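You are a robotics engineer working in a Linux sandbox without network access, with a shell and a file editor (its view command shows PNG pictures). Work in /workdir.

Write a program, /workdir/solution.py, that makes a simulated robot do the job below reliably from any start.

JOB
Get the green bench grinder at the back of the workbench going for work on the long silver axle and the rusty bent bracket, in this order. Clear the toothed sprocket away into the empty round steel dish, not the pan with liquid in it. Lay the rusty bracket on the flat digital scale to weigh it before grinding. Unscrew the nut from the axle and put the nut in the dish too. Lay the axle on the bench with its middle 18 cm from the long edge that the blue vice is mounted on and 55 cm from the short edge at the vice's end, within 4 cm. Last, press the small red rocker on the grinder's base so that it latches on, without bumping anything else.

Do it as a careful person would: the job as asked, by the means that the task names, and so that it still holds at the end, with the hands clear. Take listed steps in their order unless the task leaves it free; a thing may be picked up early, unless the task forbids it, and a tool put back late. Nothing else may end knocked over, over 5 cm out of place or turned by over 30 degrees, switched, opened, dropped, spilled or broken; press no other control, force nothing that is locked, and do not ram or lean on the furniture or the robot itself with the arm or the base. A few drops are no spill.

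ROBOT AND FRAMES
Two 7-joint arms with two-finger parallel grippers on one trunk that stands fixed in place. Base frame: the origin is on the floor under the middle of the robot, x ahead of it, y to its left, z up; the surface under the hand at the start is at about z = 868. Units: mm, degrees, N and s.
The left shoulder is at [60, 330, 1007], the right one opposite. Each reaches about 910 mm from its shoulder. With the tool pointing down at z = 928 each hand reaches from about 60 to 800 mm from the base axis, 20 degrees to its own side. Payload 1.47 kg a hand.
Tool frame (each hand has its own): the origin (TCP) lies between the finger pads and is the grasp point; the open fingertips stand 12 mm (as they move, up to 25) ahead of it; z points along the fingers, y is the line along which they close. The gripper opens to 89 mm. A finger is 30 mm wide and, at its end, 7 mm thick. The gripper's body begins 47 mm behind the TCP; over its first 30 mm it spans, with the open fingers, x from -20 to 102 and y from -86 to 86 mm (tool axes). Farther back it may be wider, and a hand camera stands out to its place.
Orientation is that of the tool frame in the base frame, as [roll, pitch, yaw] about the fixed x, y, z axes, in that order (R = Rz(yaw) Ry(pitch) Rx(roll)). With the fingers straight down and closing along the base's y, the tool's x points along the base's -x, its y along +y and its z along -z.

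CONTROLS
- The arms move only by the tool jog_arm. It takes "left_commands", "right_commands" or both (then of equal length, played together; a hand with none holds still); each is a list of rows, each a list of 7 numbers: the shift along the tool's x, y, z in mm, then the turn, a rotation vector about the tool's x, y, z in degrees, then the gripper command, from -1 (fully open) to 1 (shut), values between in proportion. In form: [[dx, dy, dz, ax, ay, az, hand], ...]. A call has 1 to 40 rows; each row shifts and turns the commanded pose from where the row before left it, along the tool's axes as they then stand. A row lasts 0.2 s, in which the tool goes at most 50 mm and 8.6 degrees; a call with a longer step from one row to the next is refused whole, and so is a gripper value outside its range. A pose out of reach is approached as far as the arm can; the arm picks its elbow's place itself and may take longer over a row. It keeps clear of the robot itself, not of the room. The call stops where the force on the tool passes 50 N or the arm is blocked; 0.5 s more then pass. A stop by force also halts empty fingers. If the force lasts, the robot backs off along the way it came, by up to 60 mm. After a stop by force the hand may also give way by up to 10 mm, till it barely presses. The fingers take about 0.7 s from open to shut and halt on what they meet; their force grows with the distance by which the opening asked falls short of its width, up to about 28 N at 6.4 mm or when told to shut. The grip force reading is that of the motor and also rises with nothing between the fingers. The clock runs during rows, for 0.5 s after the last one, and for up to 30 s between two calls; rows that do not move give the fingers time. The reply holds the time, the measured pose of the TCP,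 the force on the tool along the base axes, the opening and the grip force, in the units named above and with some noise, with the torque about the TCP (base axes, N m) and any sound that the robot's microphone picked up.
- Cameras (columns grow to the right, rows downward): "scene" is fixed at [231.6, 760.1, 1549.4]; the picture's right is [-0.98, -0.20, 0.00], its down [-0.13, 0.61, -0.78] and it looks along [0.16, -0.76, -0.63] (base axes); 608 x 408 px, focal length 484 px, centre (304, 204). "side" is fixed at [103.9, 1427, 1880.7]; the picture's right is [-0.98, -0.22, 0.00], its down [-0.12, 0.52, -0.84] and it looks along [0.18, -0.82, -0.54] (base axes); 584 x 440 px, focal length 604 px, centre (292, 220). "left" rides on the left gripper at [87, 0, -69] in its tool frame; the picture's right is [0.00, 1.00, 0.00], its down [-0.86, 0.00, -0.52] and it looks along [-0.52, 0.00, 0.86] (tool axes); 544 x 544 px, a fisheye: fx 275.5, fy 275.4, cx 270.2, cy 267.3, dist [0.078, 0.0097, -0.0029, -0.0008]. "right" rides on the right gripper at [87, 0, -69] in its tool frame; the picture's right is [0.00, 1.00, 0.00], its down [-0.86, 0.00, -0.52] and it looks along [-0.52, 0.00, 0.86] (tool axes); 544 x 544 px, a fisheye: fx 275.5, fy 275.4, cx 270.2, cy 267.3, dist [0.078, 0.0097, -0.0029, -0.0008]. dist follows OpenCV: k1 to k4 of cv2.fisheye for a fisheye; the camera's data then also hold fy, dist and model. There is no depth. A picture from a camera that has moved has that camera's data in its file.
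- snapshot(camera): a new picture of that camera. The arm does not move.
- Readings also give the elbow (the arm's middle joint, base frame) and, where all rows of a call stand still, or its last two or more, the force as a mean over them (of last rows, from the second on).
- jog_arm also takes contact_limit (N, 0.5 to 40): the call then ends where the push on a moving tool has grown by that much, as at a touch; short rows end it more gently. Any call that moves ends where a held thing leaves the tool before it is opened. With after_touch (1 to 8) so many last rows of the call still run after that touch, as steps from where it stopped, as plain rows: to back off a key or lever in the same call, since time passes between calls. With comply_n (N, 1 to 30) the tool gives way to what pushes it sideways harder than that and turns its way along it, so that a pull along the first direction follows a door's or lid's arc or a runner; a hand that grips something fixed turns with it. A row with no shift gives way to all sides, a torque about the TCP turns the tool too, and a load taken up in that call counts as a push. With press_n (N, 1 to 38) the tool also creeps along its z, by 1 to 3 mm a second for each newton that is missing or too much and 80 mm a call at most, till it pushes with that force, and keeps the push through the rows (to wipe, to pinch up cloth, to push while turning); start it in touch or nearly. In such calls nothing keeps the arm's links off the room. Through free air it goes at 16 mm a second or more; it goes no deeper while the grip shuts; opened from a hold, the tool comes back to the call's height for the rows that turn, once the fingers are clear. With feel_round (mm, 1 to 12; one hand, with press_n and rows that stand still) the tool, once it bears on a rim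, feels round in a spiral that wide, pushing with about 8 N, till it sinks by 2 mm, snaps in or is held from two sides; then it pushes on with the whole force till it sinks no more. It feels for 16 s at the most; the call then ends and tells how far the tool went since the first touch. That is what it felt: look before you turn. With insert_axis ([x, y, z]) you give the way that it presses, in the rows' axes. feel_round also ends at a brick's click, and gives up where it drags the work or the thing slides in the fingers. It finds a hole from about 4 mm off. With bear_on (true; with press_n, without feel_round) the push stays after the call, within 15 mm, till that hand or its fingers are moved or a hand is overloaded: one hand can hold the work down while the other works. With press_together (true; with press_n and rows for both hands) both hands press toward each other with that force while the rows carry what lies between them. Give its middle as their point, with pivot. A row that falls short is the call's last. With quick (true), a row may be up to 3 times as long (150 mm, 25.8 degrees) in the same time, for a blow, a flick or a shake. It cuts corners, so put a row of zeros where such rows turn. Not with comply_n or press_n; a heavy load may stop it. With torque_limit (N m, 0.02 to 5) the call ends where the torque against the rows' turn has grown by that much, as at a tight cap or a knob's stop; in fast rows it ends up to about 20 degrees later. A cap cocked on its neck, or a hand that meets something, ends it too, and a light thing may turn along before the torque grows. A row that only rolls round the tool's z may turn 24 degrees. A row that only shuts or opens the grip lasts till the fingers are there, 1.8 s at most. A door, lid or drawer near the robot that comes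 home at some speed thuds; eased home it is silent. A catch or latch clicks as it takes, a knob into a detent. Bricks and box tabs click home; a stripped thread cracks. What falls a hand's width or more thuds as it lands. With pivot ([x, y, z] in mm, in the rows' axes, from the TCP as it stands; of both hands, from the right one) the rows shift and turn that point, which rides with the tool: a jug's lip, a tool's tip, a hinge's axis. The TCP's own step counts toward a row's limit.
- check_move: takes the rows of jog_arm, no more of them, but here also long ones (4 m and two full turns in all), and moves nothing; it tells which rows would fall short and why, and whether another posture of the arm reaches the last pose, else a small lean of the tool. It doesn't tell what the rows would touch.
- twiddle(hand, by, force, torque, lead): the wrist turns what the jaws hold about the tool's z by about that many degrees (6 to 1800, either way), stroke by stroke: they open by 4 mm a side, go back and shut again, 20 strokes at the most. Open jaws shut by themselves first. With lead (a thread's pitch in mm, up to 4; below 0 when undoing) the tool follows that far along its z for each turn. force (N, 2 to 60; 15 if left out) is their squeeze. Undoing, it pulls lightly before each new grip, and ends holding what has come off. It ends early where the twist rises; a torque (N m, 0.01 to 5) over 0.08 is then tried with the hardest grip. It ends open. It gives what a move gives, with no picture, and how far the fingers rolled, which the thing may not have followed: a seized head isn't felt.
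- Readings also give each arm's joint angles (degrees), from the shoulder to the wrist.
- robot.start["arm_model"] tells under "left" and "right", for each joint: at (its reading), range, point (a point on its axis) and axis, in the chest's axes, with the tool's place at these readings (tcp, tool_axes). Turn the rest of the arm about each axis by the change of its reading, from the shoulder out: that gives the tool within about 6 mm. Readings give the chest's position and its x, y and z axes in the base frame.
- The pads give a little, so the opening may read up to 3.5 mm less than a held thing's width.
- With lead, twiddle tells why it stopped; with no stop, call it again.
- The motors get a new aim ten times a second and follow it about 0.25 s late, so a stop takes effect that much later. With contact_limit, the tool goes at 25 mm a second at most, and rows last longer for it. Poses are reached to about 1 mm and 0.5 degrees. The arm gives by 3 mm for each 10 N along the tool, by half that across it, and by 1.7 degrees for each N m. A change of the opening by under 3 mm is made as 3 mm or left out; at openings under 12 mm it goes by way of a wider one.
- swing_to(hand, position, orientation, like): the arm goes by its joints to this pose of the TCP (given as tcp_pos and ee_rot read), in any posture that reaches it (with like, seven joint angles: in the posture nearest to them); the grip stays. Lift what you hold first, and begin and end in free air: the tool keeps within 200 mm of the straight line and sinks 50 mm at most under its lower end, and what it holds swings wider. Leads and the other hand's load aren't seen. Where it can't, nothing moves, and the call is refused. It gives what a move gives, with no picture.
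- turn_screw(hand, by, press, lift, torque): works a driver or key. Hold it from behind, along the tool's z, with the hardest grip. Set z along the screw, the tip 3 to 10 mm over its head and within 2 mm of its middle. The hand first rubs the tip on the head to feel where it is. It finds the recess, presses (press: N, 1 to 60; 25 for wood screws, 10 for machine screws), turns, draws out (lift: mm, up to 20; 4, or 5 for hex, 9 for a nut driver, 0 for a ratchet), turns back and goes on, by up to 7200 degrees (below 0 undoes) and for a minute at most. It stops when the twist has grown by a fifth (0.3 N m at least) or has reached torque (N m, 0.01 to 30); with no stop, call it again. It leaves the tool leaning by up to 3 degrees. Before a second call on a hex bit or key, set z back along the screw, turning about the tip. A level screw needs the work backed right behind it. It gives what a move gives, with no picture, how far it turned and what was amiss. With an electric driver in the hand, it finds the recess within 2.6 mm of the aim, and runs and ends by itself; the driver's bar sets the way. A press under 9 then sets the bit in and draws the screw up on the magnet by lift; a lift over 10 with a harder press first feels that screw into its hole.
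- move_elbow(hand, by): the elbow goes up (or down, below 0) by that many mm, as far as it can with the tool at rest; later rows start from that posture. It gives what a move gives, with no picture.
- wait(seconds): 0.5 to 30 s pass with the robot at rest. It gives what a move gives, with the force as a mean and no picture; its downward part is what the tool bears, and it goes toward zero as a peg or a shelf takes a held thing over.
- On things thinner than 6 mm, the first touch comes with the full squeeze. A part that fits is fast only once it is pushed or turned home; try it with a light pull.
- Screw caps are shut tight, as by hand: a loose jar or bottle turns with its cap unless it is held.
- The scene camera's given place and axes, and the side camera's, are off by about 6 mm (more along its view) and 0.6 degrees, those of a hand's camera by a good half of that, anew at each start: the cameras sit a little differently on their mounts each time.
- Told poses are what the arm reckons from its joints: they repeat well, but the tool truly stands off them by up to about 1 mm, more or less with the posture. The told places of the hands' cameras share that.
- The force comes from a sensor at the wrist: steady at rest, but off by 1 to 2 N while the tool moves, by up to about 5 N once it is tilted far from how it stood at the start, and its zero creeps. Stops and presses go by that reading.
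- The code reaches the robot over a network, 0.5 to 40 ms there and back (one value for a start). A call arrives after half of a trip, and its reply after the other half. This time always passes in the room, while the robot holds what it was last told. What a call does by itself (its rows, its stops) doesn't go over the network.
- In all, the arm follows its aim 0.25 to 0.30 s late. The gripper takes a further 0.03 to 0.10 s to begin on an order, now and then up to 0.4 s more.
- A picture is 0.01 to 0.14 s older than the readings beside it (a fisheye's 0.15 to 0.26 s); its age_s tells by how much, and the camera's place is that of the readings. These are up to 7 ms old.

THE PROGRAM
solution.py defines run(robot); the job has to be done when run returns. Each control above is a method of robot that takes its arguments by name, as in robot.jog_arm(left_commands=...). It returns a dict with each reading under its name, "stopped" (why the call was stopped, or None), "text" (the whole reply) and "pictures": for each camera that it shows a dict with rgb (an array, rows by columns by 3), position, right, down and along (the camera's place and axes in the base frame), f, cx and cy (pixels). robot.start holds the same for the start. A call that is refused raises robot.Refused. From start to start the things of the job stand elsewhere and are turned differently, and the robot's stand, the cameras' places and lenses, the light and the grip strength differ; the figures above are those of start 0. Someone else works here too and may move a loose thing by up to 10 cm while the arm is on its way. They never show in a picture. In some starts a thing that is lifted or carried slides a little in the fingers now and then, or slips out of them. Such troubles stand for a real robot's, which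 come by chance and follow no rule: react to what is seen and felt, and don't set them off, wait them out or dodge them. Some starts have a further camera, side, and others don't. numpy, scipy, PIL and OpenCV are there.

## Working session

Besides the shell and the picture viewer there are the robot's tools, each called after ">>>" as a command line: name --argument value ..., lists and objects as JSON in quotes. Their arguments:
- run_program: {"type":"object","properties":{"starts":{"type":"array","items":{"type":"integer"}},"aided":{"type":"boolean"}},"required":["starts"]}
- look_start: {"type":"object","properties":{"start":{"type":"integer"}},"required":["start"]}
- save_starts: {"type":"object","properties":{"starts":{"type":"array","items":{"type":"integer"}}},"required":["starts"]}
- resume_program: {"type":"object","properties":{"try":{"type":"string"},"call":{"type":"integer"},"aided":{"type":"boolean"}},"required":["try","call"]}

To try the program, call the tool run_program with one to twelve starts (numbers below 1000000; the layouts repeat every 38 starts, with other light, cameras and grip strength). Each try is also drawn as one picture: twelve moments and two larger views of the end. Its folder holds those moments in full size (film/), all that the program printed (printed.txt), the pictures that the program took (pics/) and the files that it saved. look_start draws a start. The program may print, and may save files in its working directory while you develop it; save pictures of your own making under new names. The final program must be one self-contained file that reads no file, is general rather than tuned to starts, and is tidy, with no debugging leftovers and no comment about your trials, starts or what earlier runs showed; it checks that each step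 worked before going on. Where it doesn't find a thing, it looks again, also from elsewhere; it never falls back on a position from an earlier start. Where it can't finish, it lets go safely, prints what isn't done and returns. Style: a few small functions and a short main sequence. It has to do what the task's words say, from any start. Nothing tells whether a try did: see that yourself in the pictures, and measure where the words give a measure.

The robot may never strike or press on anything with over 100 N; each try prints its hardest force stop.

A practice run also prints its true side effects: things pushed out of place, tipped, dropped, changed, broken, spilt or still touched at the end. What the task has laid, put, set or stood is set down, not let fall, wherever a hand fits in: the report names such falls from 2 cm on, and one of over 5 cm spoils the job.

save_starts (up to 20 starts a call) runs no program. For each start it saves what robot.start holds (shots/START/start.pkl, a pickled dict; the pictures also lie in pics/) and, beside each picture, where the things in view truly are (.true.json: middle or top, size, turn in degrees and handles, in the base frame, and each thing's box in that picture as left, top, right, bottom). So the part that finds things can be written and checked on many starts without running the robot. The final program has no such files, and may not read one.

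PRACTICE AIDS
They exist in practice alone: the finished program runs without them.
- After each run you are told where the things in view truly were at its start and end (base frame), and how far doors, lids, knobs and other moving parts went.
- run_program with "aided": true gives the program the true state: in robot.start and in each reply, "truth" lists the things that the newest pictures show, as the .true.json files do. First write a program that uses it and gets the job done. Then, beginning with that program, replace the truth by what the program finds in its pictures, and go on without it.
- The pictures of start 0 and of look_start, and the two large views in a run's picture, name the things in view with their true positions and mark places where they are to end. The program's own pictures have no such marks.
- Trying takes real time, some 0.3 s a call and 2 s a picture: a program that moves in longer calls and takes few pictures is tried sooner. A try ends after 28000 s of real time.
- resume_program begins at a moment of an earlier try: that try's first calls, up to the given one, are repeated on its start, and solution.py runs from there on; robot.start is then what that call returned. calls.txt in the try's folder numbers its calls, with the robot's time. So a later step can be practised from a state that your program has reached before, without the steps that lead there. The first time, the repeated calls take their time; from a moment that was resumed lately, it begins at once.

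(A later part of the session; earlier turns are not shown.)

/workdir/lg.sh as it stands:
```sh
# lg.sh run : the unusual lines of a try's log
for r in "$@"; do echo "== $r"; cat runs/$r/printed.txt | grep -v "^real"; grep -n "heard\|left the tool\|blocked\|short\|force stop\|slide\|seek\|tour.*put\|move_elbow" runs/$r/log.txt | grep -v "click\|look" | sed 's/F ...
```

>>> run_program --starts '[105,84,41,42,44,45,47,49,50,51,52,53]'

```text
start 105: the program ran to its end; ended at 579 s after 143 calls; force stops 0; side effects: none; picture: runs/012_start105/film.png
truly, at the start (base frame, mm): greasy drive sprocket middle [474.0, 254.0, 873.0], turned 178.0 degrees; steel parts dish middle [619.0, -127.0, 889.0], turned 84.0 degrees; rusty exhaust hanger middle [800.0, -260.0, 885.0], turned 64.0 degrees; kitchen scale pan top [798.0, 70.0, 886.0], turned -90.0 degrees; front wheel axle middle [480.0, 59.0, 878.0], turned 0.0 degrees; workbench top [800.0, 447.0, 868.0], turned -90.0 degrees; bench grinder switch middle [894.0, -220.0, 896.0], turned to -7.0 degrees (shut -7.0, open 7.0); vice jaw middle [450.0, -270.0, 938.0], slid to 0.0 (shut 0.0, open 80.0); vice screw bar middle [375.0, -270.0, 914.0], turned to 0.0 degrees (shut 0.0, open 200.0); axle nut middle [480.0, -33.0, 878.0], turned 0.0 degrees
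truly, at the end (base frame, mm): greasy drive sprocket middle [631.0, -136.0, 887.0], turned 140.0 degrees; steel parts dish middle [619.0, -127.0, 889.0], turned 84.0 degrees; rusty exhaust hanger middle [799.0, 70.0, 903.0], turned 140.0 degrees; kitchen scale pan top [798.0, 70.0, 886.0], turned -90.0 degrees; front wheel axle middle [622.0, 111.0, 876.0], turned -180.0 degrees; workbench top [800.0, 447.0, 868.0], turned -90.0 degrees; bench grinder switch middle [894.0, -220.0, 896.0], turned to 7.0 degrees (shut -7.0, open 7.0); vice screw bar middle [375.0, -270.0, 914.0], turned to 0.0 degrees (shut 0.0, open 200.0); vice jaw middle [450.0, -270.0, 938.0], slid to 0.0 (shut 0.0, open 80.0)
truly, parts that move: bench grinder switch turns from -7 (shut) to 7 (open) degrees: -7 at the start, -7 to 7 on the way, 7 at the end; vice jaw slides from 0 (shut) to 80 (open) mm: 0 at the start, 0 to 0 on the way, 0 at the end; vice screw bar turns from 0 (shut) to 200 (open) degrees: 0 at the start, 0 to 0 on the way, 0 at the end; kitchen scale tare button slides from 0 (shut) to 2 (open) mm: -0 at the start, -0 to -0 on the way, -0 at the end; bench grinder wheels turns from 0 (shut) to 180 (open) degrees: 0 at the start, 0 to 12963.3 on the way, 12963.3 at the end; degreaser spray bottle trigger turns from 0 (shut) to 20 (open) degrees: -0 at the start, -0 to -0 on the way, -0 at the end
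real time 1136 cpu 107

start 84: the program ran to its end; ended at 585 s after 143 calls; force stops 0; side effects: none; picture: runs/012_start84/film.png
truly, at the start (base frame, mm): greasy drive sprocket middle [369.0, 249.0, 873.0], turned 21.0 degrees; steel parts dish middle [597.0, -115.0, 889.0], turned -127.0 degrees; rusty exhaust hanger middle [443.0, -221.0, 885.0], turned 92.0 degrees; kitchen scale pan top [598.0, 170.0, 886.0], turned -90.0 degrees; front wheel axle middle [280.0, 159.0, 878.0], turned 0.0 degrees; workbench top [600.0, 548.0, 868.0], turned -90.0 degrees; bench grinder switch middle [695.0, -120.0, 896.0], turned to -7.0 degrees (shut -7.0, open 7.0); vice jaw middle [250.0, -170.0, 938.0], slid to 0.0 (shut 0.0, open 80.0); vice screw bar middle [175.0, -170.0, 914.0], turned to 0.0 degrees (shut 0.0, open 200.0); axle nut middle [280.0, 67.0, 878.0], turned 0.0 degrees; kitchen scale tare button middle [494.0, 115.0, 887.0], slid to -0.0 (shut 0.0, open 2.0); kitchen scale middle [580.0, 170.0, 877.0], turned -90.0 degrees; bench grinder wheels middle [770.0, -120.0, 993.0], turned to 0.0 degrees (shut 0.0, open 180.0)
truly, at the end (base frame, mm): greasy drive sprocket middle [552.0, -101.0, 887.0], turned -38.0 degrees; steel parts dish middle [561.0, -119.0, 889.0], turned -132.0 degrees; rusty exhaust hanger middle [599.0, 170.0, 903.0], turned 80.0 degrees; kitchen scale pan top [598.0, 170.0, 886.0], turned -90.0 degrees; front wheel axle middle [423.0, 209.0, 876.0], turned -180.0 degrees; workbench top [600.0, 548.0, 868.0], turned -90.0 degrees; bench grinder switch middle [695.0, -120.0, 896.0], turned to 7.0 degrees (shut -7.0, open 7.0); red sorting tray middle [470.0, -570.0, 978.0], turned -90.0 degrees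; yellow sorting tray middle [470.0, -705.0, 978.0], turned -86.0 degrees; vice jaw middle [250.0, -170.0, 938.0], slid to 0.0 (shut 0.0, open 80.0); degreaser spray bottle trigger middle [670.0, -529.0, 1140.0], turned to -0.0 degrees (shut 0.0, open 20.0)
truly, parts that move: bench grinder switch turns from -7 (shut) to 7 (open) degrees: -7 at the start, -7 to 7 on the way, 7 at the end; vice jaw slides from 0 (shut) to 80 (open) mm: 0 at the start, 0 to 0 on the way, 0 at the end; vice screw bar turns from 0 (shut) to 200 (open) degrees: 0 at the start, 0 to 0 on the way, 0 at the end; kitchen scale tare button slides from 0 (shut) to 2 (open) mm: -0 at the start, -0 to -0 on the way, -0 at the end; bench grinder wheels turns from 0 (shut) to 180 (open) degrees: 0 at the start, 0 to 12311.6 on the way, 12311.6 at the end; degreaser spray bottle trigger turns from 0 (shut) to 20 (open) degrees: -0 at the start, -0 to -0 on the way, -0 at the end
real time 1114 cpu 124

start 41: the program ran to its end; ended at 527 s after 137 calls; force stops 0; side effects: none; picture: runs/012_start41/film.png
truly, at the start (base frame, mm): greasy drive sprocket middle [575.0, 263.0, 873.0], turned -103.0 degrees; steel parts dish middle [530.0, -50.0, 889.0], turned -90.0 degrees; rusty exhaust hanger middle [635.0, -45.0, 885.0], turned -87.0 degrees; kitchen scale pan top [748.0, 120.0, 886.0], turned -90.0 degrees; front wheel axle middle [430.0, 109.0, 878.0], turned 0.0 degrees; workbench top [750.0, 497.0, 868.0], turned -90.0 degrees; bench grinder switch middle [844.0, -170.0, 896.0], turned to -7.0 degrees (shut -7.0, open 7.0); axle nut middle [430.0, 17.0, 878.0], turned 0.0 degrees; vice jaw middle [400.0, -220.0, 938.0], slid to 0.0 (shut 0.0, open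 80.0); vice screw bar middle [325.0, -220.0, 914.0], turned to 0.0 degrees (shut 0.0, open 200.0); kitchen scale tare button middle [644.0, 65.0, 887.0], slid to -0.0 (shut 0.0, open 2.0); kitchen scale middle [730.0, 120.0, 877.0], turned -90.0 degrees
truly, at the end (base frame, mm): greasy drive sprocket middle [543.0, -60.0, 887.0], turned -140.0 degrees; steel parts dish middle [530.0, -50.0, 889.0], turned -90.0 degrees; rusty exhaust hanger middle [747.0, 118.0, 903.0], turned -120.0 degrees; kitchen scale pan top [748.0, 120.0, 886.0], turned -90.0 degrees; front wheel axle middle [570.0, 157.0, 876.0], turned -180.0 degrees; workbench top [750.0, 497.0, 868.0], turned -90.0 degrees; bench grinder switch middle [844.0, -170.0, 896.0], turned to 7.0 degrees (shut -7.0, open 7.0); vice screw bar middle [325.0, -220.0, 914.0], turned to 0.0 degrees (shut 0.0, open 200.0); vice jaw middle [400.0, -220.0, 938.0], slid to 0.0 (shut 0.0, open 80.0)
truly, parts that move: bench grinder switch turns from -7 (shut) to 7 (open) degrees: -7 at the start, -7 to 7 on the way, 7 at the end; vice jaw slides from 0 (shut) to 80 (open) mm: 0 at the start, 0 to 0 on the way, 0 at the end; vice screw bar turns from 0 (shut) to 200 (open) degrees: 0 at the start, 0 to 0 on the way, 0 at the end; kitchen scale tare button slides from 0 (shut) to 2 (open) mm: -0 at the start, -0 to -0 on the way, -0 at the end; bench grinder wheels turns from 0 (shut) to 180 (open) degrees: 0 at the start, 0 to 12239.1 on the way, 12239.1 at the end; degreaser spray bottle trigger turns from 0 (shut) to 20 (open) degrees: -0 at the start, -0 to -0 on the way, -0 at the end
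real time 1051 cpu 113

start 42: the program ran to its end; ended at 535 s after 138 calls; force stops 0; side effects: none; picture: runs/012_start42/film.png
truly, at the start (base frame, mm): greasy drive sprocket middle [390.0, 13.0, 873.0], turned -10.0 degrees; steel parts dish middle [462.0, -233.0, 889.0], turned 178.0 degrees; rusty exhaust hanger middle [603.0, -66.0, 885.0], turned 113.0 degrees; kitchen scale pan top [598.0, 170.0, 886.0], turned -90.0 degrees; front wheel axle middle [280.0, 159.0, 878.0], turned 0.0 degrees; workbench top [600.0, 547.0, 868.0], turned -90.0 degrees; bench grinder switch middle [694.0, -120.0, 896.0], turned to -7.0 degrees (shut -7.0, open 7.0); vice jaw middle [250.0, -170.0, 938.0], slid to 0.0 (shut 0.0, open 80.0); vice screw bar middle [175.0, -170.0, 914.0], turned to 0.0 degrees (shut 0.0, open 200.0); axle nut middle [280.0, 67.0, 878.0], turned 0.0 degrees; kitchen scale tare button middle [494.0, 115.0, 887.0], slid to -0.0 (shut 0.0, open 2.0); kitchen scale middle [580.0, 170.0, 877.0], turned -90.0 degrees
truly, at the end (base frame, mm): greasy drive sprocket middle [477.0, -228.0, 887.0], turned -31.0 degrees; steel parts dish middle [462.0, -233.0, 889.0], turned 178.0 degrees; rusty exhaust hanger middle [598.0, 168.0, 903.0], turned -140.0 degrees; kitchen scale pan top [598.0, 170.0, 886.0], turned -90.0 degrees; front wheel axle middle [424.0, 207.0, 876.0], turned -180.0 degrees; workbench top [600.0, 547.0, 868.0], turned -90.0 degrees; bench grinder switch middle [694.0, -120.0, 896.0], turned to 7.0 degrees (shut -7.0, open 7.0); red sorting tray middle [470.0, -570.0, 978.0], turned -90.0 degrees; yellow sorting tray middle [470.0, -705.0, 978.0], turned -86.0 degrees; vice jaw middle [250.0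, -170.0, 938.0], slid to 0.0 (shut 0.0, open 80.0); degreaser spray bottle trigger middle [670.0, -529.0, 1140.0], turned to -0.0 degrees (shut 0.0, open 20.0)
truly, parts that move: bench grinder switch turns from -7 (shut) to 7 (open) degrees: -7 at the start, -7 to 7 on the way, 7 at the end; vice jaw slides from 0 (shut) to 80 (open) mm: 0 at the start, 0 to 0 on the way, 0 at the end; vice screw bar turns from 0 (shut) to 200 (open) degrees: 0 at the start, 0 to 0 on the way, 0 at the end; kitchen scale tare button slides from 0 (shut) to 2 (open) mm: -0 at the start, -0 to -0 on the way, -0 at the end; degreaser spray bottle trigger turns from 0 (shut) to 20 (open) degrees: -0 at the start, -0 to -0 on the way, -0 at the end; bench grinder wheels turns from 0 (shut) to 180 (open) degrees: 0 at the start, 0 to 12311.6 on the way, 12311.6 at the end
real time 1068 cpu 109

start 44: the program ran to its end; ended at 543 s after 139 calls; force stops 0; side effects: none; picture: runs/012_start44/film.png
truly, at the start (base frame, mm): greasy drive sprocket middle [321.0, 367.0, 873.0], turned -100.0 degrees; steel parts dish middle [478.0, -94.0, 889.0], turned -83.0 degrees; rusty exhaust hanger middle [617.0, -38.0, 885.0], turned 80.0 degrees; kitchen scale pan top [598.0, 170.0, 886.0], turned -90.0 degrees; front wheel axle middle [280.0, 159.0, 878.0], turned 0.0 degrees; workbench top [600.0, 547.0, 868.0], turned -90.0 degrees; bench grinder switch middle [694.0, -120.0, 896.0], turned to -7.0 degrees (shut -7.0, open 7.0); vice jaw middle [250.0, -170.0, 938.0], slid to 0.0 (shut 0.0, open 80.0); axle nut middle [280.0, 67.0, 878.0], turned 0.0 degrees; vice screw bar middle [175.0, -170.0, 914.0], turned to 0.0 degrees (shut 0.0, open 200.0);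 kitchen scale tare button middle [494.0, 115.0, 887.0], slid to -0.0 (shut 0.0, open 2.0); kitchen scale middle [580.0, 170.0, 877.0], turned -90.0 degrees; bench grinder wheels middle [770.0, -120.0, 993.0], turned to 0.0 degrees (shut 0.0, open 180.0)
truly, at the end (base frame, mm): greasy drive sprocket middle [489.0, -105.0, 887.0], turned -142.0 degrees; steel parts dish middle [478.0, -94.0, 889.0], turned -83.0 degrees; rusty exhaust hanger middle [598.0, 169.0, 903.0], turned -160.0 degrees; kitchen scale pan top [598.0, 170.0, 886.0], turned -90.0 degrees; front wheel axle middle [422.0, 209.0, 876.0], turned 180.0 degrees; workbench top [600.0, 547.0, 868.0], turned -90.0 degrees; bench grinder switch middle [694.0, -120.0, 896.0], turned to 7.0 degrees (shut -7.0, open 7.0); red sorting tray middle [470.0, -570.0, 978.0], turned -90.0 degrees; yellow sorting tray middle [470.0, -705.0, 978.0], turned -86.0 degrees; vice jaw middle [250.0, -170.0, 938.0], slid to 0.0 (shut 0.0, open 80.0); degreaser spray bottle trigger middle [670.0, -529.0, 1140.0], turned to -0.0 degrees (shut 0.0, open 20.0); vice screw bar middle [175.0, -170.0, 914.0], turned to 0.0 degrees (shut 0.0, open 200.0)
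truly, parts that move: bench grinder switch turns from -7 (shut) to 7 (open) degrees: -7 at the start, -7 to 7 on the way, 7 at the end; vice jaw slides from 0 (shut) to 80 (open) mm: 0 at the start, 0 to 0 on the way, 0 at the end; vice screw bar turns from 0 (shut) to 200 (open) degrees: 0 at the start, 0 to 0 on the way, 0 at the end; kitchen scale tare button slides from 0 (shut) to 2 (open) mm: -0 at the start, -0 to -0 on the way, -0 at the end; bench grinder wheels turns from 0 (shut) to 180 (open) degrees: 0 at the start, 0 to 11442.5 on the way, 11442.5 at the end; degreaser spray bottle trigger turns from 0 (shut) to 20 (open) degrees: -0 at the start, -0 to -0 on the way, -0 at the end
real time 1085 cpu 111

start 45: the program did not end by itself; ended at 45 s after 26 calls; force stops 0; side effects: none; picture: runs/012_start45/film.png
truly, at the start (base frame, mm): greasy drive sprocket middle [400.0, 231.0, 873.0], turned 174.0 degrees; steel parts dish middle [427.0, -20.0, 889.0], turned 73.0 degrees; rusty exhaust hanger middle [610.0, -152.0, 885.0], turned -48.0 degrees; kitchen scale pan top [598.0, 170.0, 886.0], turned -90.0 degrees; front wheel axle middle [280.0, 159.0, 878.0], turned 0.0 degrees; workbench top [600.0, 547.0, 868.0], turned -90.0 degrees; bench grinder switch middle [694.0, -120.0, 896.0], turned to -7.0 degrees (shut -7.0, open 7.0); vice jaw middle [250.0, -170.0, 938.0], slid to 0.0 (shut 0.0, open 80.0); vice screw bar middle [175.0, -170.0, 914.0], turned to 0.0 degrees (shut 0.0, open 200.0); axle nut middle [280.0, 67.0, 878.0], turned 0.0 degrees; kitchen scale tare button middle [494.0, 115.0, 887.0], slid to -0.0 (shut 0.0, open 2.0); kitchen scale middle [580.0, 170.0, 877.0], turned -90.0 degrees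; bench grinder wheels middle [770.0, -120.0, 993.0], turned to 0.0 degrees (shut 0.0, open 180.0); round engine cover middle [572.0, 414.0, 877.0], turned -70.0 degrees
truly, at the end (base frame, mm): greasy drive sprocket middle [400.0, 231.0, 873.0], turned 174.0 degrees; steel parts dish middle [427.0, -20.0, 889.0], turned 73.0 degrees; rusty exhaust hanger middle [610.0, -152.0, 885.0], turned -48.0 degrees; kitchen scale pan top [598.0, 170.0, 886.0], turned -90.0 degrees; front wheel axle middle [280.0, 159.0, 878.0], turned 0.0 degrees; workbench top [600.0, 547.0, 868.0], turned -90.0 degrees; bench grinder switch middle [694.0, -120.0, 896.0], turned to -7.0 degrees (shut -7.0, open 7.0); kitchen scale tare button middle [494.0, 115.0, 887.0], slid to -0.0 (shut 0.0, open 2.0); kitchen scale middle [580.0, 170.0, 877.0], turned -90.0 degrees; axle nut middle [280.0, 67.0, 878.0], turned 0.0 degrees; red sorting tray middle [470.0, -570.0, 978.0], turned -90.0 degrees; yellow sorting tray middle [470.0, -705.0, 978.0], turned -86.0 degrees; round engine cover middle [572.0, 414.0, 877.0], turned -70.0 degrees; vice jaw middle [250.0, -170.0, 938.0], slid to 0.0 (shut 0.0, open 80.0); alloy brake lever middle [692.0, 373.0, 874.0], turned -82.0 degrees; bench grinder wheels middle [770.0, -120.0, 993.0], turned to 0.0 degrees (shut 0.0, open 180.0)
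truly, parts that move: bench grinder switch turns from -7 (shut) to 7 (open) degrees: -7 at the start, -7 to -7 on the way, -7 at the end; vice jaw slides from 0 (shut) to 80 (open) mm: 0 at the start, 0 to 0 on the way, 0 at the end; vice screw bar turns from 0 (shut) to 200 (open) degrees: 0 at the start, 0 to 0 on the way, 0 at the end; kitchen scale tare button slides from 0 (shut) to 2 (open) mm: -0 at the start, -0 to -0 on the way, -0 at the end; bench grinder wheels turns from 0 (shut) to 180 (open) degrees: 0 at the start, 0 to 0 on the way, 0 at the end; degreaser spray bottle trigger turns from 0 (shut) to 20 (open) degrees: -0 at the start, -0 to -0 on the way, -0 at the end

start 47: the program ran to its end; ended at 520 s after 136 calls; force stops 0; side effects: none; picture: runs/012_start47/film.png
truly, at the start (base frame, mm): greasy drive sprocket middle [358.0, 375.0, 873.0], turned 52.0 degrees; steel parts dish middle [380.0, 50.0, 889.0], turned -90.0 degrees; rusty exhaust hanger middle [595.0, 40.0, 885.0], turned 118.0 degrees; kitchen scale pan top [598.0, 220.0, 886.0], turned -90.0 degrees; front wheel axle middle [280.0, 209.0, 878.0], turned 0.0 degrees; workbench top [600.0, 597.0, 868.0], turned -90.0 degrees; bench grinder switch middle [694.0, -70.0, 896.0], turned to -7.0 degrees (shut -7.0, open 7.0); vice jaw middle [250.0, -120.0, 938.0], slid to 0.0 (shut 0.0, open 80.0); vice screw bar middle [175.0, -120.0, 914.0], turned to 0.0 degrees (shut 0.0, open 200.0); axle nut middle [280.0, 117.0, 878.0], turned 0.0 degrees; kitchen scale tare button middle [494.0, 165.0, 887.0], slid to -0.0 (shut 0.0, open 2.0); kitchen scale middle [580.0, 220.0, 877.0], turned -90.0 degrees; round engine cover middle [572.0, 464.0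, 877.0], turned -70.0 degrees
truly, at the end (base frame, mm): greasy drive sprocket middle [394.0, 43.0, 887.0], turned 10.0 degrees; steel parts dish middle [380.0, 50.0, 889.0], turned -90.0 degrees; rusty exhaust hanger middle [600.0, 221.0, 903.0], turned 80.0 degrees; kitchen scale pan top [598.0, 220.0, 886.0], turned -90.0 degrees; front wheel axle middle [423.0, 260.0, 876.0], turned -179.0 degrees; workbench top [600.0, 597.0, 868.0], turned -90.0 degrees; bench grinder switch middle [694.0, -70.0, 896.0], turned to 7.0 degrees (shut -7.0, open 7.0); red sorting tray middle [470.0, -520.0, 978.0], turned -90.0 degrees; yellow sorting tray middle [470.0, -655.0, 978.0], turned -86.0 degrees; green sorting tray middle [470.0, -790.0, 978.0], turned -82.0 degrees; degreaser spray bottle trigger middle [670.0, -479.0, 1140.0], turned to -0.0 degrees (shut 0.0, open 20.0)
truly, parts that move: bench grinder switch turns from -7 (shut) to 7 (open) degrees: -7 at the start, -7 to 7 on the way, 7 at the end; vice jaw slides from 0 (shut) to 80 (open) mm: 0 at the start, 0 to 0 on the way, 0 at the end; vice screw bar turns from 0 (shut) to 200 (open) degrees: 0 at the start, 0 to 0 on the way, 0 at the end; kitchen scale tare button slides from 0 (shut) to 2 (open) mm: -0 at the start, -0 to -0 on the way, -0 at the end; degreaser spray bottle trigger turns from 0 (shut) to 20 (open) degrees: -0 at the start, -0 to -0 on the way, -0 at the end; bench grinder wheels turns from 0 (shut) to 180 (open) degrees: 0 at the start, 0 to 12021.9 on the way, 12021.9 at the end
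real time 1046 cpu 112

start 49: the program did not end by itself; ended at 41 s after 26 calls; force stops 0; side effects: none; picture: runs/012_start49/film.png
truly, at the start (base frame, mm): greasy drive sprocket middle [378.0, 375.0, 873.0], turned -58.0 degrees; steel parts dish middle [401.0, -19.0, 889.0], turned 6.0 degrees; rusty exhaust hanger middle [449.0, -225.0, 885.0], turned 117.0 degrees; kitchen scale pan top [598.0, 170.0, 886.0], turned -90.0 degrees; front wheel axle middle [280.0, 159.0, 878.0], turned 0.0 degrees; workbench top [600.0, 547.0, 868.0], turned -90.0 degrees; bench grinder switch middle [694.0, -120.0, 896.0], turned to -7.0 degrees (shut -7.0, open 7.0); vice jaw middle [250.0, -170.0, 938.0], slid to 0.0 (shut 0.0, open 80.0); vice screw bar middle [175.0, -170.0, 914.0], turned to 0.0 degrees (shut 0.0, open 200.0); axle nut middle [280.0, 67.0, 878.0], turned 0.0 degrees; kitchen scale tare button middle [494.0, 115.0, 887.0], slid to -0.0 (shut 0.0, open 2.0); kitchen scale middle [580.0, 170.0, 877.0], turned -90.0 degrees; round engine cover middle [572.0, 414.0, 877.0], turned -70.0 degrees; bench grinder wheels middle [770.0, -120.0, 993.0], turned to 0.0 degrees (shut 0.0, open 180.0)
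truly, at the end (base frame, mm): greasy drive sprocket middle [378.0, 375.0, 873.0], turned -58.0 degrees; steel parts dish middle [401.0, -19.0, 889.0], turned 6.0 degrees; rusty exhaust hanger middle [449.0, -225.0, 885.0], turned 117.0 degrees; kitchen scale pan top [598.0, 170.0, 886.0], turned -90.0 degrees; front wheel axle middle [280.0, 159.0, 878.0], turned 0.0 degrees; workbench top [600.0, 547.0, 868.0], turned -90.0 degrees; bench grinder switch middle [694.0, -120.0, 896.0], turned to -7.0 degrees (shut -7.0, open 7.0); kitchen scale tare button middle [494.0, 115.0, 887.0], slid to -0.0 (shut 0.0, open 2.0); kitchen scale middle [580.0, 170.0, 877.0], turned -90.0 degrees; axle nut middle [280.0, 67.0, 878.0], turned 0.0 degrees; red sorting tray middle [470.0, -570.0, 978.0], turned -90.0 degrees; yellow sorting tray middle [470.0, -705.0, 978.0], turned -86.0 degrees; round engine cover middle [572.0, 414.0, 877.0], turned -70.0 degrees; vice jaw middle [250.0, -170.0, 938.0], slid to 0.0 (shut 0.0, open 80.0); alloy brake lever middle [692.0, 373.0, 874.0], turned -82.0 degrees; bench grinder wheels middle [770.0, -120.0, 993.0], turned to 0.0 degrees (shut 0.0, open 180.0)
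truly, parts that move: bench grinder switch turns from -7 (shut) to 7 (open) degrees: -7 at the start, -7 to -7 on the way, -7 at the end; vice jaw slides from 0 (shut) to 80 (open) mm: 0 at the start, 0 to 0 on the way, 0 at the end; vice screw bar turns from 0 (shut) to 200 (open) degrees: 0 at the start, 0 to 0 on the way, 0 at the end; kitchen scale tare button slides from 0 (shut) to 2 (open) mm: -0 at the start, -0 to -0 on the way, -0 at the end; bench grinder wheels turns from 0 (shut) to 180 (open) degrees: 0 at the start, 0 to 0 on the way, 0 at the end; degreaser spray bottle trigger turns from 0 (shut) to 20 (open) degrees: -0 at the start, -0 to -0 on the way, -0 at the end

start 50: the program did not end by itself; ended at 43 s after 26 calls; force stops 0; side effects: none; picture: runs/012_start50/film.png
truly, at the start (base frame, mm): greasy drive sprocket middle [524.0, 243.0, 873.0], turned 126.0 degrees; steel parts dish middle [530.0, -50.0, 889.0], turned -90.0 degrees; rusty exhaust hanger middle [671.0, -204.0, 885.0], turned -46.0 degrees; kitchen scale pan top [748.0, 120.0, 886.0], turned -90.0 degrees; front wheel axle middle [430.0, 109.0, 878.0], turned 0.0 degrees; workbench top [750.0, 497.0, 868.0], turned -90.0 degrees; bench grinder switch middle [844.0, -170.0, 896.0], turned to -7.0 degrees (shut -7.0, open 7.0); vice jaw middle [400.0, -220.0, 938.0], slid to 0.0 (shut 0.0, open 80.0); vice screw bar middle [325.0, -220.0, 914.0], turned to 0.0 degrees (shut 0.0, open 200.0); axle nut middle [430.0, 17.0, 878.0], turned 0.0 degrees; kitchen scale tare button middle [644.0, 65.0, 887.0], slid to -0.0 (shut 0.0, open 2.0)
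truly, at the end (base frame, mm): greasy drive sprocket middle [524.0, 243.0, 873.0], turned 126.0 degrees; steel parts dish middle [530.0, -50.0, 889.0], turned -90.0 degrees; rusty exhaust hanger middle [671.0, -204.0, 885.0], turned -46.0 degrees; kitchen scale pan top [748.0, 120.0, 886.0], turned -90.0 degrees; front wheel axle middle [430.0, 109.0, 878.0], turned 0.0 degrees; workbench top [750.0, 497.0, 868.0], turned -90.0 degrees; bench grinder switch middle [844.0, -170.0, 896.0], turned to -7.0 degrees (shut -7.0, open 7.0); axle nut middle [430.0, 17.0, 878.0], turned 0.0 degrees; kitchen scale tare button middle [644.0, 65.0, 887.0], slid to -0.0 (shut 0.0, open 2.0); kitchen scale middle [730.0, 120.0, 877.0], turned -90.0 degrees; vice jaw middle [400.0, -220.0, 938.0], slid to 0.0 (shut 0.0, open 80.0); vice screw bar middle [325.0, -220.0, 914.0], turned to 0.0 degrees (shut 0.0, open 200.0); round engine cover middle [722.0, 364.0, 877.0], turned -70.0 degrees
truly, parts that move: bench grinder switch turns from -7 (shut) to 7 (open) degrees: -7 at the start, -7 to -7 on the way, -7 at the end; vice jaw slides from 0 (shut) to 80 (open) mm: 0 at the start, 0 to 0 on the way, 0 at the end; vice screw bar turns from 0 (shut) to 200 (open) degrees: 0 at the start, 0 to 0 on the way, 0 at the end; kitchen scale tare button slides from 0 (shut) to 2 (open) mm: -0 at the start, -0 to -0 on the way, -0 at the end; bench grinder wheels turns from 0 (shut) to 180 (open) degrees: 0 at the start, 0 to 0 on the way, 0 at the end; degreaser spray bottle trigger turns from 0 (shut) to 20 (open) degrees: -0 at the start, -0 to -0 on the way, -0 at the end

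start 51: the program did not end by itself; ended at 44 s after 26 calls; force stops 0; side effects: none; picture: runs/012_start51/film.png
truly, at the start (base frame, mm): greasy drive sprocket middle [376.0, 318.0, 873.0], turned -175.0 degrees; steel parts dish middle [380.0, 50.0, 889.0], turned -90.0 degrees; rusty exhaust hanger middle [594.0, -152.0, 885.0], turned 102.0 degrees; kitchen scale pan top [598.0, 220.0, 886.0], turned -90.0 degrees; front wheel axle middle [280.0, 209.0, 878.0], turned 0.0 degrees; workbench top [600.0, 597.0, 868.0], turned -90.0 degrees; bench grinder switch middle [694.0, -70.0, 896.0], turned to -7.0 degrees (shut -7.0, open 7.0); kitchen scale tare button middle [494.0, 165.0, 887.0], slid to -0.0 (shut 0.0, open 2.0); vice jaw middle [250.0, -120.0, 938.0], slid to 0.0 (shut 0.0, open 80.0); axle nut middle [280.0, 117.0, 878.0], turned 0.0 degrees; kitchen scale middle [580.0, 220.0, 877.0], turned -90.0 degrees; vice screw bar middle [175.0, -120.0, 914.0], turned to 0.0 degrees (shut 0.0, open 200.0); round engine cover middle [572.0, 464.0, 877.0], turned -70.0 degrees
truly, at the end (base frame, mm): greasy drive sprocket middle [376.0, 318.0, 873.0], turned -175.0 degrees; steel parts dish middle [380.0, 50.0, 889.0], turned -90.0 degrees; rusty exhaust hanger middle [594.0, -152.0, 885.0], turned 102.0 degrees; kitchen scale pan top [598.0, 220.0, 886.0], turned -90.0 degrees; front wheel axle middle [280.0, 209.0, 878.0], turned 0.0 degrees; workbench top [600.0, 597.0, 868.0], turned -90.0 degrees; bench grinder switch middle [694.0, -70.0, 896.0], turned to -7.0 degrees (shut -7.0, open 7.0); kitchen scale tare button middle [494.0, 165.0, 887.0], slid to -0.0 (shut 0.0, open 2.0); kitchen scale middle [580.0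, 220.0, 877.0], turned -90.0 degrees; axle nut middle [280.0, 117.0, 878.0], turned 0.0 degrees; red sorting tray middle [470.0, -520.0, 978.0], turned -90.0 degrees; yellow sorting tray middle [470.0, -655.0, 978.0], turned -86.0 degrees; vice jaw middle [250.0, -120.0, 938.0], slid to 0.0 (shut 0.0, open 80.0); bench grinder wheels middle [770.0, -70.0, 993.0], turned to 0.0 degrees (shut 0.0, open 180.0); green sorting tray middle [470.0, -790.0, 978.0], turned -82.0 degrees; vice screw bar middle [175.0, -120.0, 914.0], turned to 0.0 degrees (shut 0.0, open 200.0)
truly, parts that move: bench grinder switch turns from -7 (shut) to 7 (open) degrees: -7 at the start, -7 to -7 on the way, -7 at the end; kitchen scale tare button slides from 0 (shut) to 2 (open) mm: -0 at the start, -0 to -0 on the way, -0 at the end; vice jaw slides from 0 (shut) to 80 (open) mm: 0 at the start, 0 to 0 on the way, 0 at the end; vice screw bar turns from 0 (shut) to 200 (open) degrees: 0 at the start, 0 to 0 on the way, 0 at the end; degreaser spray bottle trigger turns from 0 (shut) to 20 (open) degrees: -0 at the start, -0 to -0 on the way, -0 at the end; bench grinder wheels turns from 0 (shut) to 180 (open) degrees: 0 at the start, 0 to 0 on the way, 0 at the end

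start 52: the program ran to its end; ended at 621 s after 225 calls; force stops 0; side effects: none; picture: runs/012_start52/film.png
truly, at the start (base frame, mm): greasy drive sprocket middle [352.0, 232.0, 873.0], turned -69.0 degrees; steel parts dish middle [483.0, -44.0, 889.0], turned 41.0 degrees; rusty exhaust hanger middle [613.0, -229.0, 885.0], turned -140.0 degrees; kitchen scale pan top [598.0, 220.0, 886.0], turned -90.0 degrees; front wheel axle middle [280.0, 209.0, 878.0], turned 0.0 degrees; workbench top [600.0, 597.0, 868.0], turned -90.0 degrees; bench grinder switch middle [694.0, -70.0, 896.0], turned to -7.0 degrees (shut -7.0, open 7.0); vice jaw middle [250.0, -120.0, 938.0], slid to 0.0 (shut 0.0, open 80.0); axle nut middle [280.0, 117.0, 878.0], turned 0.0 degrees; kitchen scale tare button middle [494.0, 165.0, 887.0], slid to -0.0 (shut 0.0, open 2.0); vice screw bar middle [175.0, -120.0, 914.0], turned to 0.0 degrees (shut 0.0, open 200.0); kitchen scale middle [580.0, 220.0, 877.0], turned -90.0 degrees; bench grinder wheels middle [770.0, -70.0, 993.0], turned to 0.0 degrees (shut 0.0, open 180.0)
truly, at the end (base frame, mm): greasy drive sprocket middle [494.0, -55.0, 887.0], turned -90.0 degrees; steel parts dish middle [483.0, -44.0, 889.0], turned 41.0 degrees; rusty exhaust hanger middle [599.0, 220.0, 903.0], turned -61.0 degrees; kitchen scale pan top [598.0, 220.0, 886.0], turned -90.0 degrees; front wheel axle middle [421.0, 260.0, 876.0], turned 180.0 degrees; workbench top [600.0, 597.0, 868.0], turned -90.0 degrees; bench grinder switch middle [694.0, -70.0, 896.0], turned to 7.0 degrees (shut -7.0, open 7.0); red sorting tray middle [470.0, -520.0, 978.0], turned -90.0 degrees; yellow sorting tray middle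 [470.0, -655.0, 978.0], turned -86.0 degrees; green sorting tray middle [470.0, -790.0, 978.0], turned -82.0 degrees; degreaser spray bottle trigger middle [670.0, -479.0, 1140.0], turned to -0.0 degrees (shut 0.0, open 20.0)
truly, parts that move: bench grinder switch turns from -7 (shut) to 7 (open) degrees: -7 at the start, -7 to 7 on the way, 7 at the end; vice jaw slides from 0 (shut) to 80 (open) mm: 0 at the start, 0 to 0 on the way, 0 at the end; kitchen scale tare button slides from 0 (shut) to 2 (open) mm: -0 at the start, -0 to -0 on the way, -0 at the end; vice screw bar turns from 0 (shut) to 200 (open) degrees: 0 at the start, 0 to 0 on the way, 0 at the end; bench grinder wheels turns from 0 (shut) to 180 (open) degrees: 0 at the start, 0 to 11044.2 on the way, 11044.2 at the end; degreaser spray bottle trigger turns from 0 (shut) to 20 (open) degrees: -0 at the start, -0 to -0 on the way, -0 at the end
real time 1197 cpu 135

start 53: the program ran to its end; ended at 390 s after 160 calls; force stops 0; side effects: exhaust hanger is still touched; picture: runs/012_start53/film.png
truly, at the start (base frame, mm): greasy drive sprocket middle [371.0, 191.0, 873.0], turned 117.0 degrees; steel parts dish middle [530.0, -34.0, 889.0], turned -68.0 degrees; rusty exhaust hanger middle [595.0, -216.0, 885.0], turned 13.0 degrees; kitchen scale pan top [598.0, 170.0, 886.0], turned -90.0 degrees; front wheel axle middle [280.0, 159.0, 878.0], turned 0.0 degrees; workbench top [600.0, 547.0, 868.0], turned -90.0 degrees; bench grinder switch middle [694.0, -120.0, 896.0], turned to -7.0 degrees (shut -7.0, open 7.0); vice jaw middle [250.0, -170.0, 938.0], slid to 0.0 (shut 0.0, open 80.0); kitchen scale tare button middle [494.0, 115.0, 887.0],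 slid to -0.0 (shut 0.0, open 2.0); axle nut middle [280.0, 67.0, 878.0], turned 0.0 degrees; vice screw bar middle [175.0, -170.0, 914.0], turned to 0.0 degrees (shut 0.0, open 200.0); kitchen scale middle [580.0, 170.0, 877.0], turned -90.0 degrees
truly, at the end (base frame, mm): greasy drive sprocket middle [540.0, -44.0, 887.0], turned 88.0 degrees; steel parts dish middle [530.0, -34.0, 889.0], turned -68.0 degrees; rusty exhaust hanger middle [194.0, -479.0, 1149.0], turned -48.0 degrees; kitchen scale pan top [598.0, 170.0, 886.0], turned -90.0 degrees; front wheel axle middle [280.0, 159.0, 878.0], turned 0.0 degrees; workbench top [600.0, 547.0, 868.0], turned -90.0 degrees; bench grinder switch middle [694.0, -120.0, 896.0], turned to -7.0 degrees (shut -7.0, open 7.0); red sorting tray middle [470.0, -570.0, 978.0], turned -90.0 degrees; yellow sorting tray middle [470.0, -705.0, 978.0], turned -86.0 degrees; vice jaw middle [250.0, -170.0, 938.0], slid to 0.0 (shut 0.0, open 80.0); vice screw bar middle [175.0, -170.0, 914.0], turned to 0.0 degrees (shut 0.0, open 200.0)
truly, parts that move: bench grinder switch turns from -7 (shut) to 7 (open) degrees: -7 at the start, -7 to -7 on the way, -7 at the end; vice jaw slides from 0 (shut) to 80 (open) mm: 0 at the start, 0 to 0 on the way, 0 at the end; kitchen scale tare button slides from 0 (shut) to 2 (open) mm: -0 at the start, -0 to -0 on the way, -0 at the end; vice screw bar turns from 0 (shut) to 200 (open) degrees: 0 at the start, 0 to 0 on the way, 0 at the end; degreaser spray bottle trigger turns from 0 (shut) to 20 (open) degrees: -0 at the start, -0 to -0 on the way, -0 at the end; bench grinder wheels turns from 0 (shut) to 180 (open) degrees: 0 at the start, 0 to 0 on the way, 0 at the end
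Stopped, as there is no place to set the bracket down. Not done: lay the bracket on the scale; unscrew the nut; put the nut in the dish; lay the axle in its place; switch the grinder on
real time 922 cpu 121
```

```bash
cd /workdir; for r in 45 49 50 51; do ls runs/012_start$r; cat runs/012_start$r/printed.txt | tail -20; tail -3 runs/012_start$r/calls.txt; done; cat runs/012_start53/log.txt | grep -v "^   look" | sed 's/F \[[^]]*\] E [0-9]* J \[[^]]*\]//; s/; the commanded pose.*//' | awk 'NR>38' | grep -v "fit \(axle\|dish\|sprocket\)" | cut -c1-170 | head -90
```

```text
calls.txt
film
film.png
pics
printed.txt
solution.py
24 43.7 s jog_arm
25 44.7 s wait
26 44.8 s snapshot
calls.txt
film
film.png
pics
printed.txt
solution.py
24 40.0 s jog_arm
25 41.0 s wait
26 41.0 s snapshot
calls.txt
film
film.png
pics
printed.txt
solution.py
24 41.8 s jog_arm
25 42.8 s wait
26 42.8 s snapshot
calls.txt
film
film.png
pics
printed.txt
solution.py
24 43.1 s jog_arm
25 44.1 s wait
26 44.1 s snapshot
  86.7 l set_down/put [538.3, -43.1, 1005.3] w 81.9 
  87.8 l grip/set_down/put [538.7, -43.2, 1005.6] w 88.9 
     fit scale 1.52 sh 0.64 [578.4 168.1 868. ] 0.7
     fit bracket 1.84 sh 0.64 [ 593. -217.  868.] 14.3
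 107.9 r grip/approach/take [229.9, -520.3, 1190.2] w 49.9 
 113.4 l travel/park/travel [228.3, 519.8, 1190.9] w 88.9 
 118.7 r travel/travel/approach [547.5, -228.8, 1009.4] w 49.9 
     fit bracket 1.83 sh 1.00 [ 594.1 -216.7  868. ] 13.3
 127.6 r approach/take/put [545.5, -228.2, 1009.8] w 49.9 
 134.1 r feel/pick/take [637.7, -205.5, 903.3] w 49.9 
 135.4 r grip/pick/take [637.8, -205.7, 903.7] w 32.0 
 136.6 r pick/take/put [637.8, -205.7, 911.6] w 32.0 
 143.0 r feel/pick/take [546.0, -227.5, 1007.7] w 32.0 
 147.0 r travel/travel/approach [631.8, 199.0, 1026.1] w 32.0 
     fit scale 0.69 sh 0.34 [604.4 169.  868. ] -0.2
 158.0 r travel/park/travel [231.0, -519.3, 1189.1] w 32.0 
 160.4 l travel/travel/tour [358.6, 359.6, 1150.7] w 88.9 
 164.4 l travel/travel/tour [599.0, 259.3, 1170.7] w 88.9 
 168.0 l travel/travel/tour [519.1, 70.0, 1149.7] w 88.9 
 172.4 l travel/travel/tour [438.8, 140.3, 1130.9] w 88.9 
     fit scale 1.81 sh 1.00 [579.4 169.1 868. ] -0.2
 181.5 l travel/park/travel [228.7, 520.5, 1191.2] w 88.9 
 187.9 r travel/travel/approach [633.0, 199.6, 1025.2] w 32.0 
     fit scale 0.68 sh 0.32 [604.4 169.  868. ] -0.2
 197.1 r travel/park/travel [231.6, -520.3, 1192.3] w 32.0 
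 199.6 l travel/travel/tour [359.2, 359.6, 1151.6] w 88.9 
 203.7 l travel/travel/tour [599.2, 260.3, 1171.3] w 88.9 
 207.3 l travel/travel/tour [519.5, 70.7, 1150.9] w 88.9 
 211.7 l travel/travel/tour [438.6, 140.5, 1130.8] w 88.9 
     fit scale 1.83 sh 1.00 [579.4 169.1 868. ] -0.2
 221.3 l travel/park/travel [229.6, 520.9, 1192.9] w 88.9 
 228.4 r travel/travel/approach [629.8, 198.6, 1027.7] w 32.0 
     fit scale 0.70 sh 0.26 [581.4 169.1 868. ] -0.2
 238.2 r travel/park/travel [230.2, -520.1, 1190.6] w 32.0 
 241.3 l travel/travel/tour [359.8, 359.8, 1150.0] w 88.9 
 246.0 l travel/travel/tour [598.7, 260.5, 1170.8] w 88.9 
 249.6 l travel/travel/tour [518.7, 70.7, 1150.4] w 88.9 
 254.9 l travel/travel/tour [440.1, 141.1, 1130.1] w 88.9 
     fit scale 1.82 sh 1.00 [579.4 169.1 868. ] -0.2
 264.1 l travel/park/travel [230.3, 521.5, 1190.6] w 88.9 
 270.6 r travel/travel/approach [632.3, 198.2, 1027.3] w 32.0 
     fit scale 0.70 sh 0.33 [604.4 169.  868. ] -0.2
 281.0 r travel/park/travel [230.6, -519.8, 1190.2] w 32.0 
 283.4 l travel/travel/tour [360.1, 360.7, 1150.6] w 88.9 
 287.5 l travel/travel/tour [599.8, 261.4, 1170.6] w 88.9 
 291.2 l travel/travel/tour [519.5, 70.7, 1150.9] w 88.9 
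 295.7 l travel/travel/tour [439.6, 141.8, 1131.8] w 88.9 
     fit scale 1.82 sh 1.00 [579.4 169.1 868. ] -0.2
 304.8 l travel/park/travel [230.9, 520.9, 1190.6] w 88.9 
 311.9 r travel/travel/approach [632.1, 198.0, 1028.3] w 32.0 
     fit scale 0.67 sh 0.33 [604.4 169.  868. ] -0.2
 321.9 r travel/park/travel [229.9, -521.2, 1190.8] w 32.0 
 324.2 l travel/travel/tour [360.9, 360.0, 1149.5] w 88.9 
 329.0 l travel/travel/tour [599.7, 258.5, 1169.4] w 88.9 
 332.8 l travel/travel/tour [518.4, 70.4, 1149.1] w 88.9 
 337.2 l travel/travel/tour [438.9, 140.3, 1129.4] w 88.9 
     fit scale 1.82 sh 1.00 [579.4 169.1 868. ] -0.2
 347.1 l travel/park/travel [232.5, 521.1, 1191.6] w 88.9 
 353.6 r travel/travel/approach [631.6, 197.7, 1027.6] w 32.0 
     fit scale 0.64 sh 0.26 [581.4 169.1 868. ] -0.2
 364.1 r travel/park/travel [230.5, -520.2, 1190.3] w 32.0 
 367.0 l travel/travel/tour [359.3, 361.8, 1149.3] w 88.9 
 371.2 l travel/travel/tour [600.2, 261.6, 1169.3] w 88.9 
 374.9 l travel/travel/tour [519.6, 71.9, 1147.8] w 88.9 
 380.1 l travel/travel/tour [439.8, 140.3, 1130.0] w 88.9 
     fit scale 1.84 sh 1.00 [579.4 169.1 868. ] -0.2
 389.8 l travel/park/let_go [229.5, 520.0, 1189.9] w 88.9 
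```

```bash
cd /workdir && N=30 sh lg.sh 012_start52 012_start84 012_start105 012_start41 012_start42 012_start44 012_start47; free -m; nproc
```

```text
== 012_start52
123: 241.7 r twist_nut/unscrew/<module> [429.5, 77.3, 1069.3] w 19.1  E 1090 J [-44, 76, 106, 124, -60, 41, -125] hardest press of base, trunk or arm so far: 40 N | stops so far: 1 | stopped: the arm 
126: 258.6 r twist_nut/unscrew/<module> [431.3, 75.3, 1070.3] w 21.8  E 1089 J [-44, 76, 106, 123, -60, 42, -126] hardest press of base, trunk or arm so far: 40 N | stops so far: 2 | stopped: the arm 
129: 275.9 r twist_nut/unscrew/<module> [430.7, 73.1, 1070.8] w 18.7  E 1089 J [-45, 76, 106, 124, -60, 41, -128] hardest press of base, trunk or arm so far: 62 N | stops so far: 3 | stopped: the arm 
132: 292.9 r twist_nut/unscrew/<module> [431.5, 71.0, 1071.2] w 21.8  E 1088 J [-45, 76, 107, 124, -60, 42, -130] hardest press of base, trunk or arm so far: 62 N | stops so far: 4 | stopped: the arm 
135: 309.8 r twist_nut/unscrew/<module> [432.0, 66.3, 1073.8] w 19.1  E 1088 J [-46, 77, 107, 124, -58, 42, -127] hardest press of base, trunk or arm so far: 62 N | stops so far: 5 | stopped: the arm 
138: 326.8 r twist_nut/unscrew/<module> [433.9, 64.4, 1075.3] w 21.8  E 1088 J [-46, 77, 107, 124, -59, 43, -128] hardest press of base, trunk or arm so far: 62 N | stops so far: 6 | stopped: the arm 
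141: 343.7 r twist_nut/unscrew/<module> [434.9, 63.7, 1077.5] w 19.1  E 1087 J [-46, 77, 108, 123, -58, 43, -127] hardest press of base, trunk or arm so far: 62 N | stops so far: 7 | stopped: the arm 
== 012_start84
40: 108.6 r travel/travel/approach [586.5, -119.0, 1005.3] w 0.0  E 1267 J [0, 19, 27, 87, -8, 74, 7] stopped in row 15 (right hand): the held thing left the tool
137: 528.3 r grip/slide/switch_on [229.1, -519.1, 1190.7] w 0.0  E 1267 J [-22, -38, -13, 111, -8, 106, 12]
139: 538.0 r travel/travel/slide [556.0, -114.6, 1025.5] w 0.0  E 1281 J [20, 12, 3, 91, 0, 76, -65]
140: 545.8 r feel/slide/switch_on [555.4, -114.6, 917.9] w 0.0  E 1274 J [19, 16, 4, 104, -1, 59, -65]
141: 551.5 r slide/switch_on/<module> [492.5, -115.1, 919.6] w 0.0  E 1293 J [20, 5, 5, 118, 0, 56, -62]
142: 552.7 r slide/switch_on/<module> [499.4, -115.4, 927.9] w 0.0  E 1292 J [20, 6, 5, 116, 0, 57, -63]
143: 554.4 r slide/switch_on/<module> [555.8, -114.7, 1025.6] w 0.0  E 1281 J [19, 12, 4, 91, 0, 76, -65]
144: 556.2 r grip/slide/switch_on [555.5, -114.6, 1026.1] w 88.8  E 1282 J [19, 12, 4, 91, -1, 76, -65]
== 012_start105
== 012_start41
46: 106.8 l feel/lower/set_down [542.2, -57.8, 970.3] w 0.0  E 1232 J [24, 31, 21, 75, -11, 75, 5] stopped in row 8 (left hand): the held thing left the tool
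== 012_start42
== 012_start44
== 012_start47
               total        used        free      shared  buff/cache   available
Mem:            3984         296        3770          13          83        3688
Swap:              0           0           0
2
```

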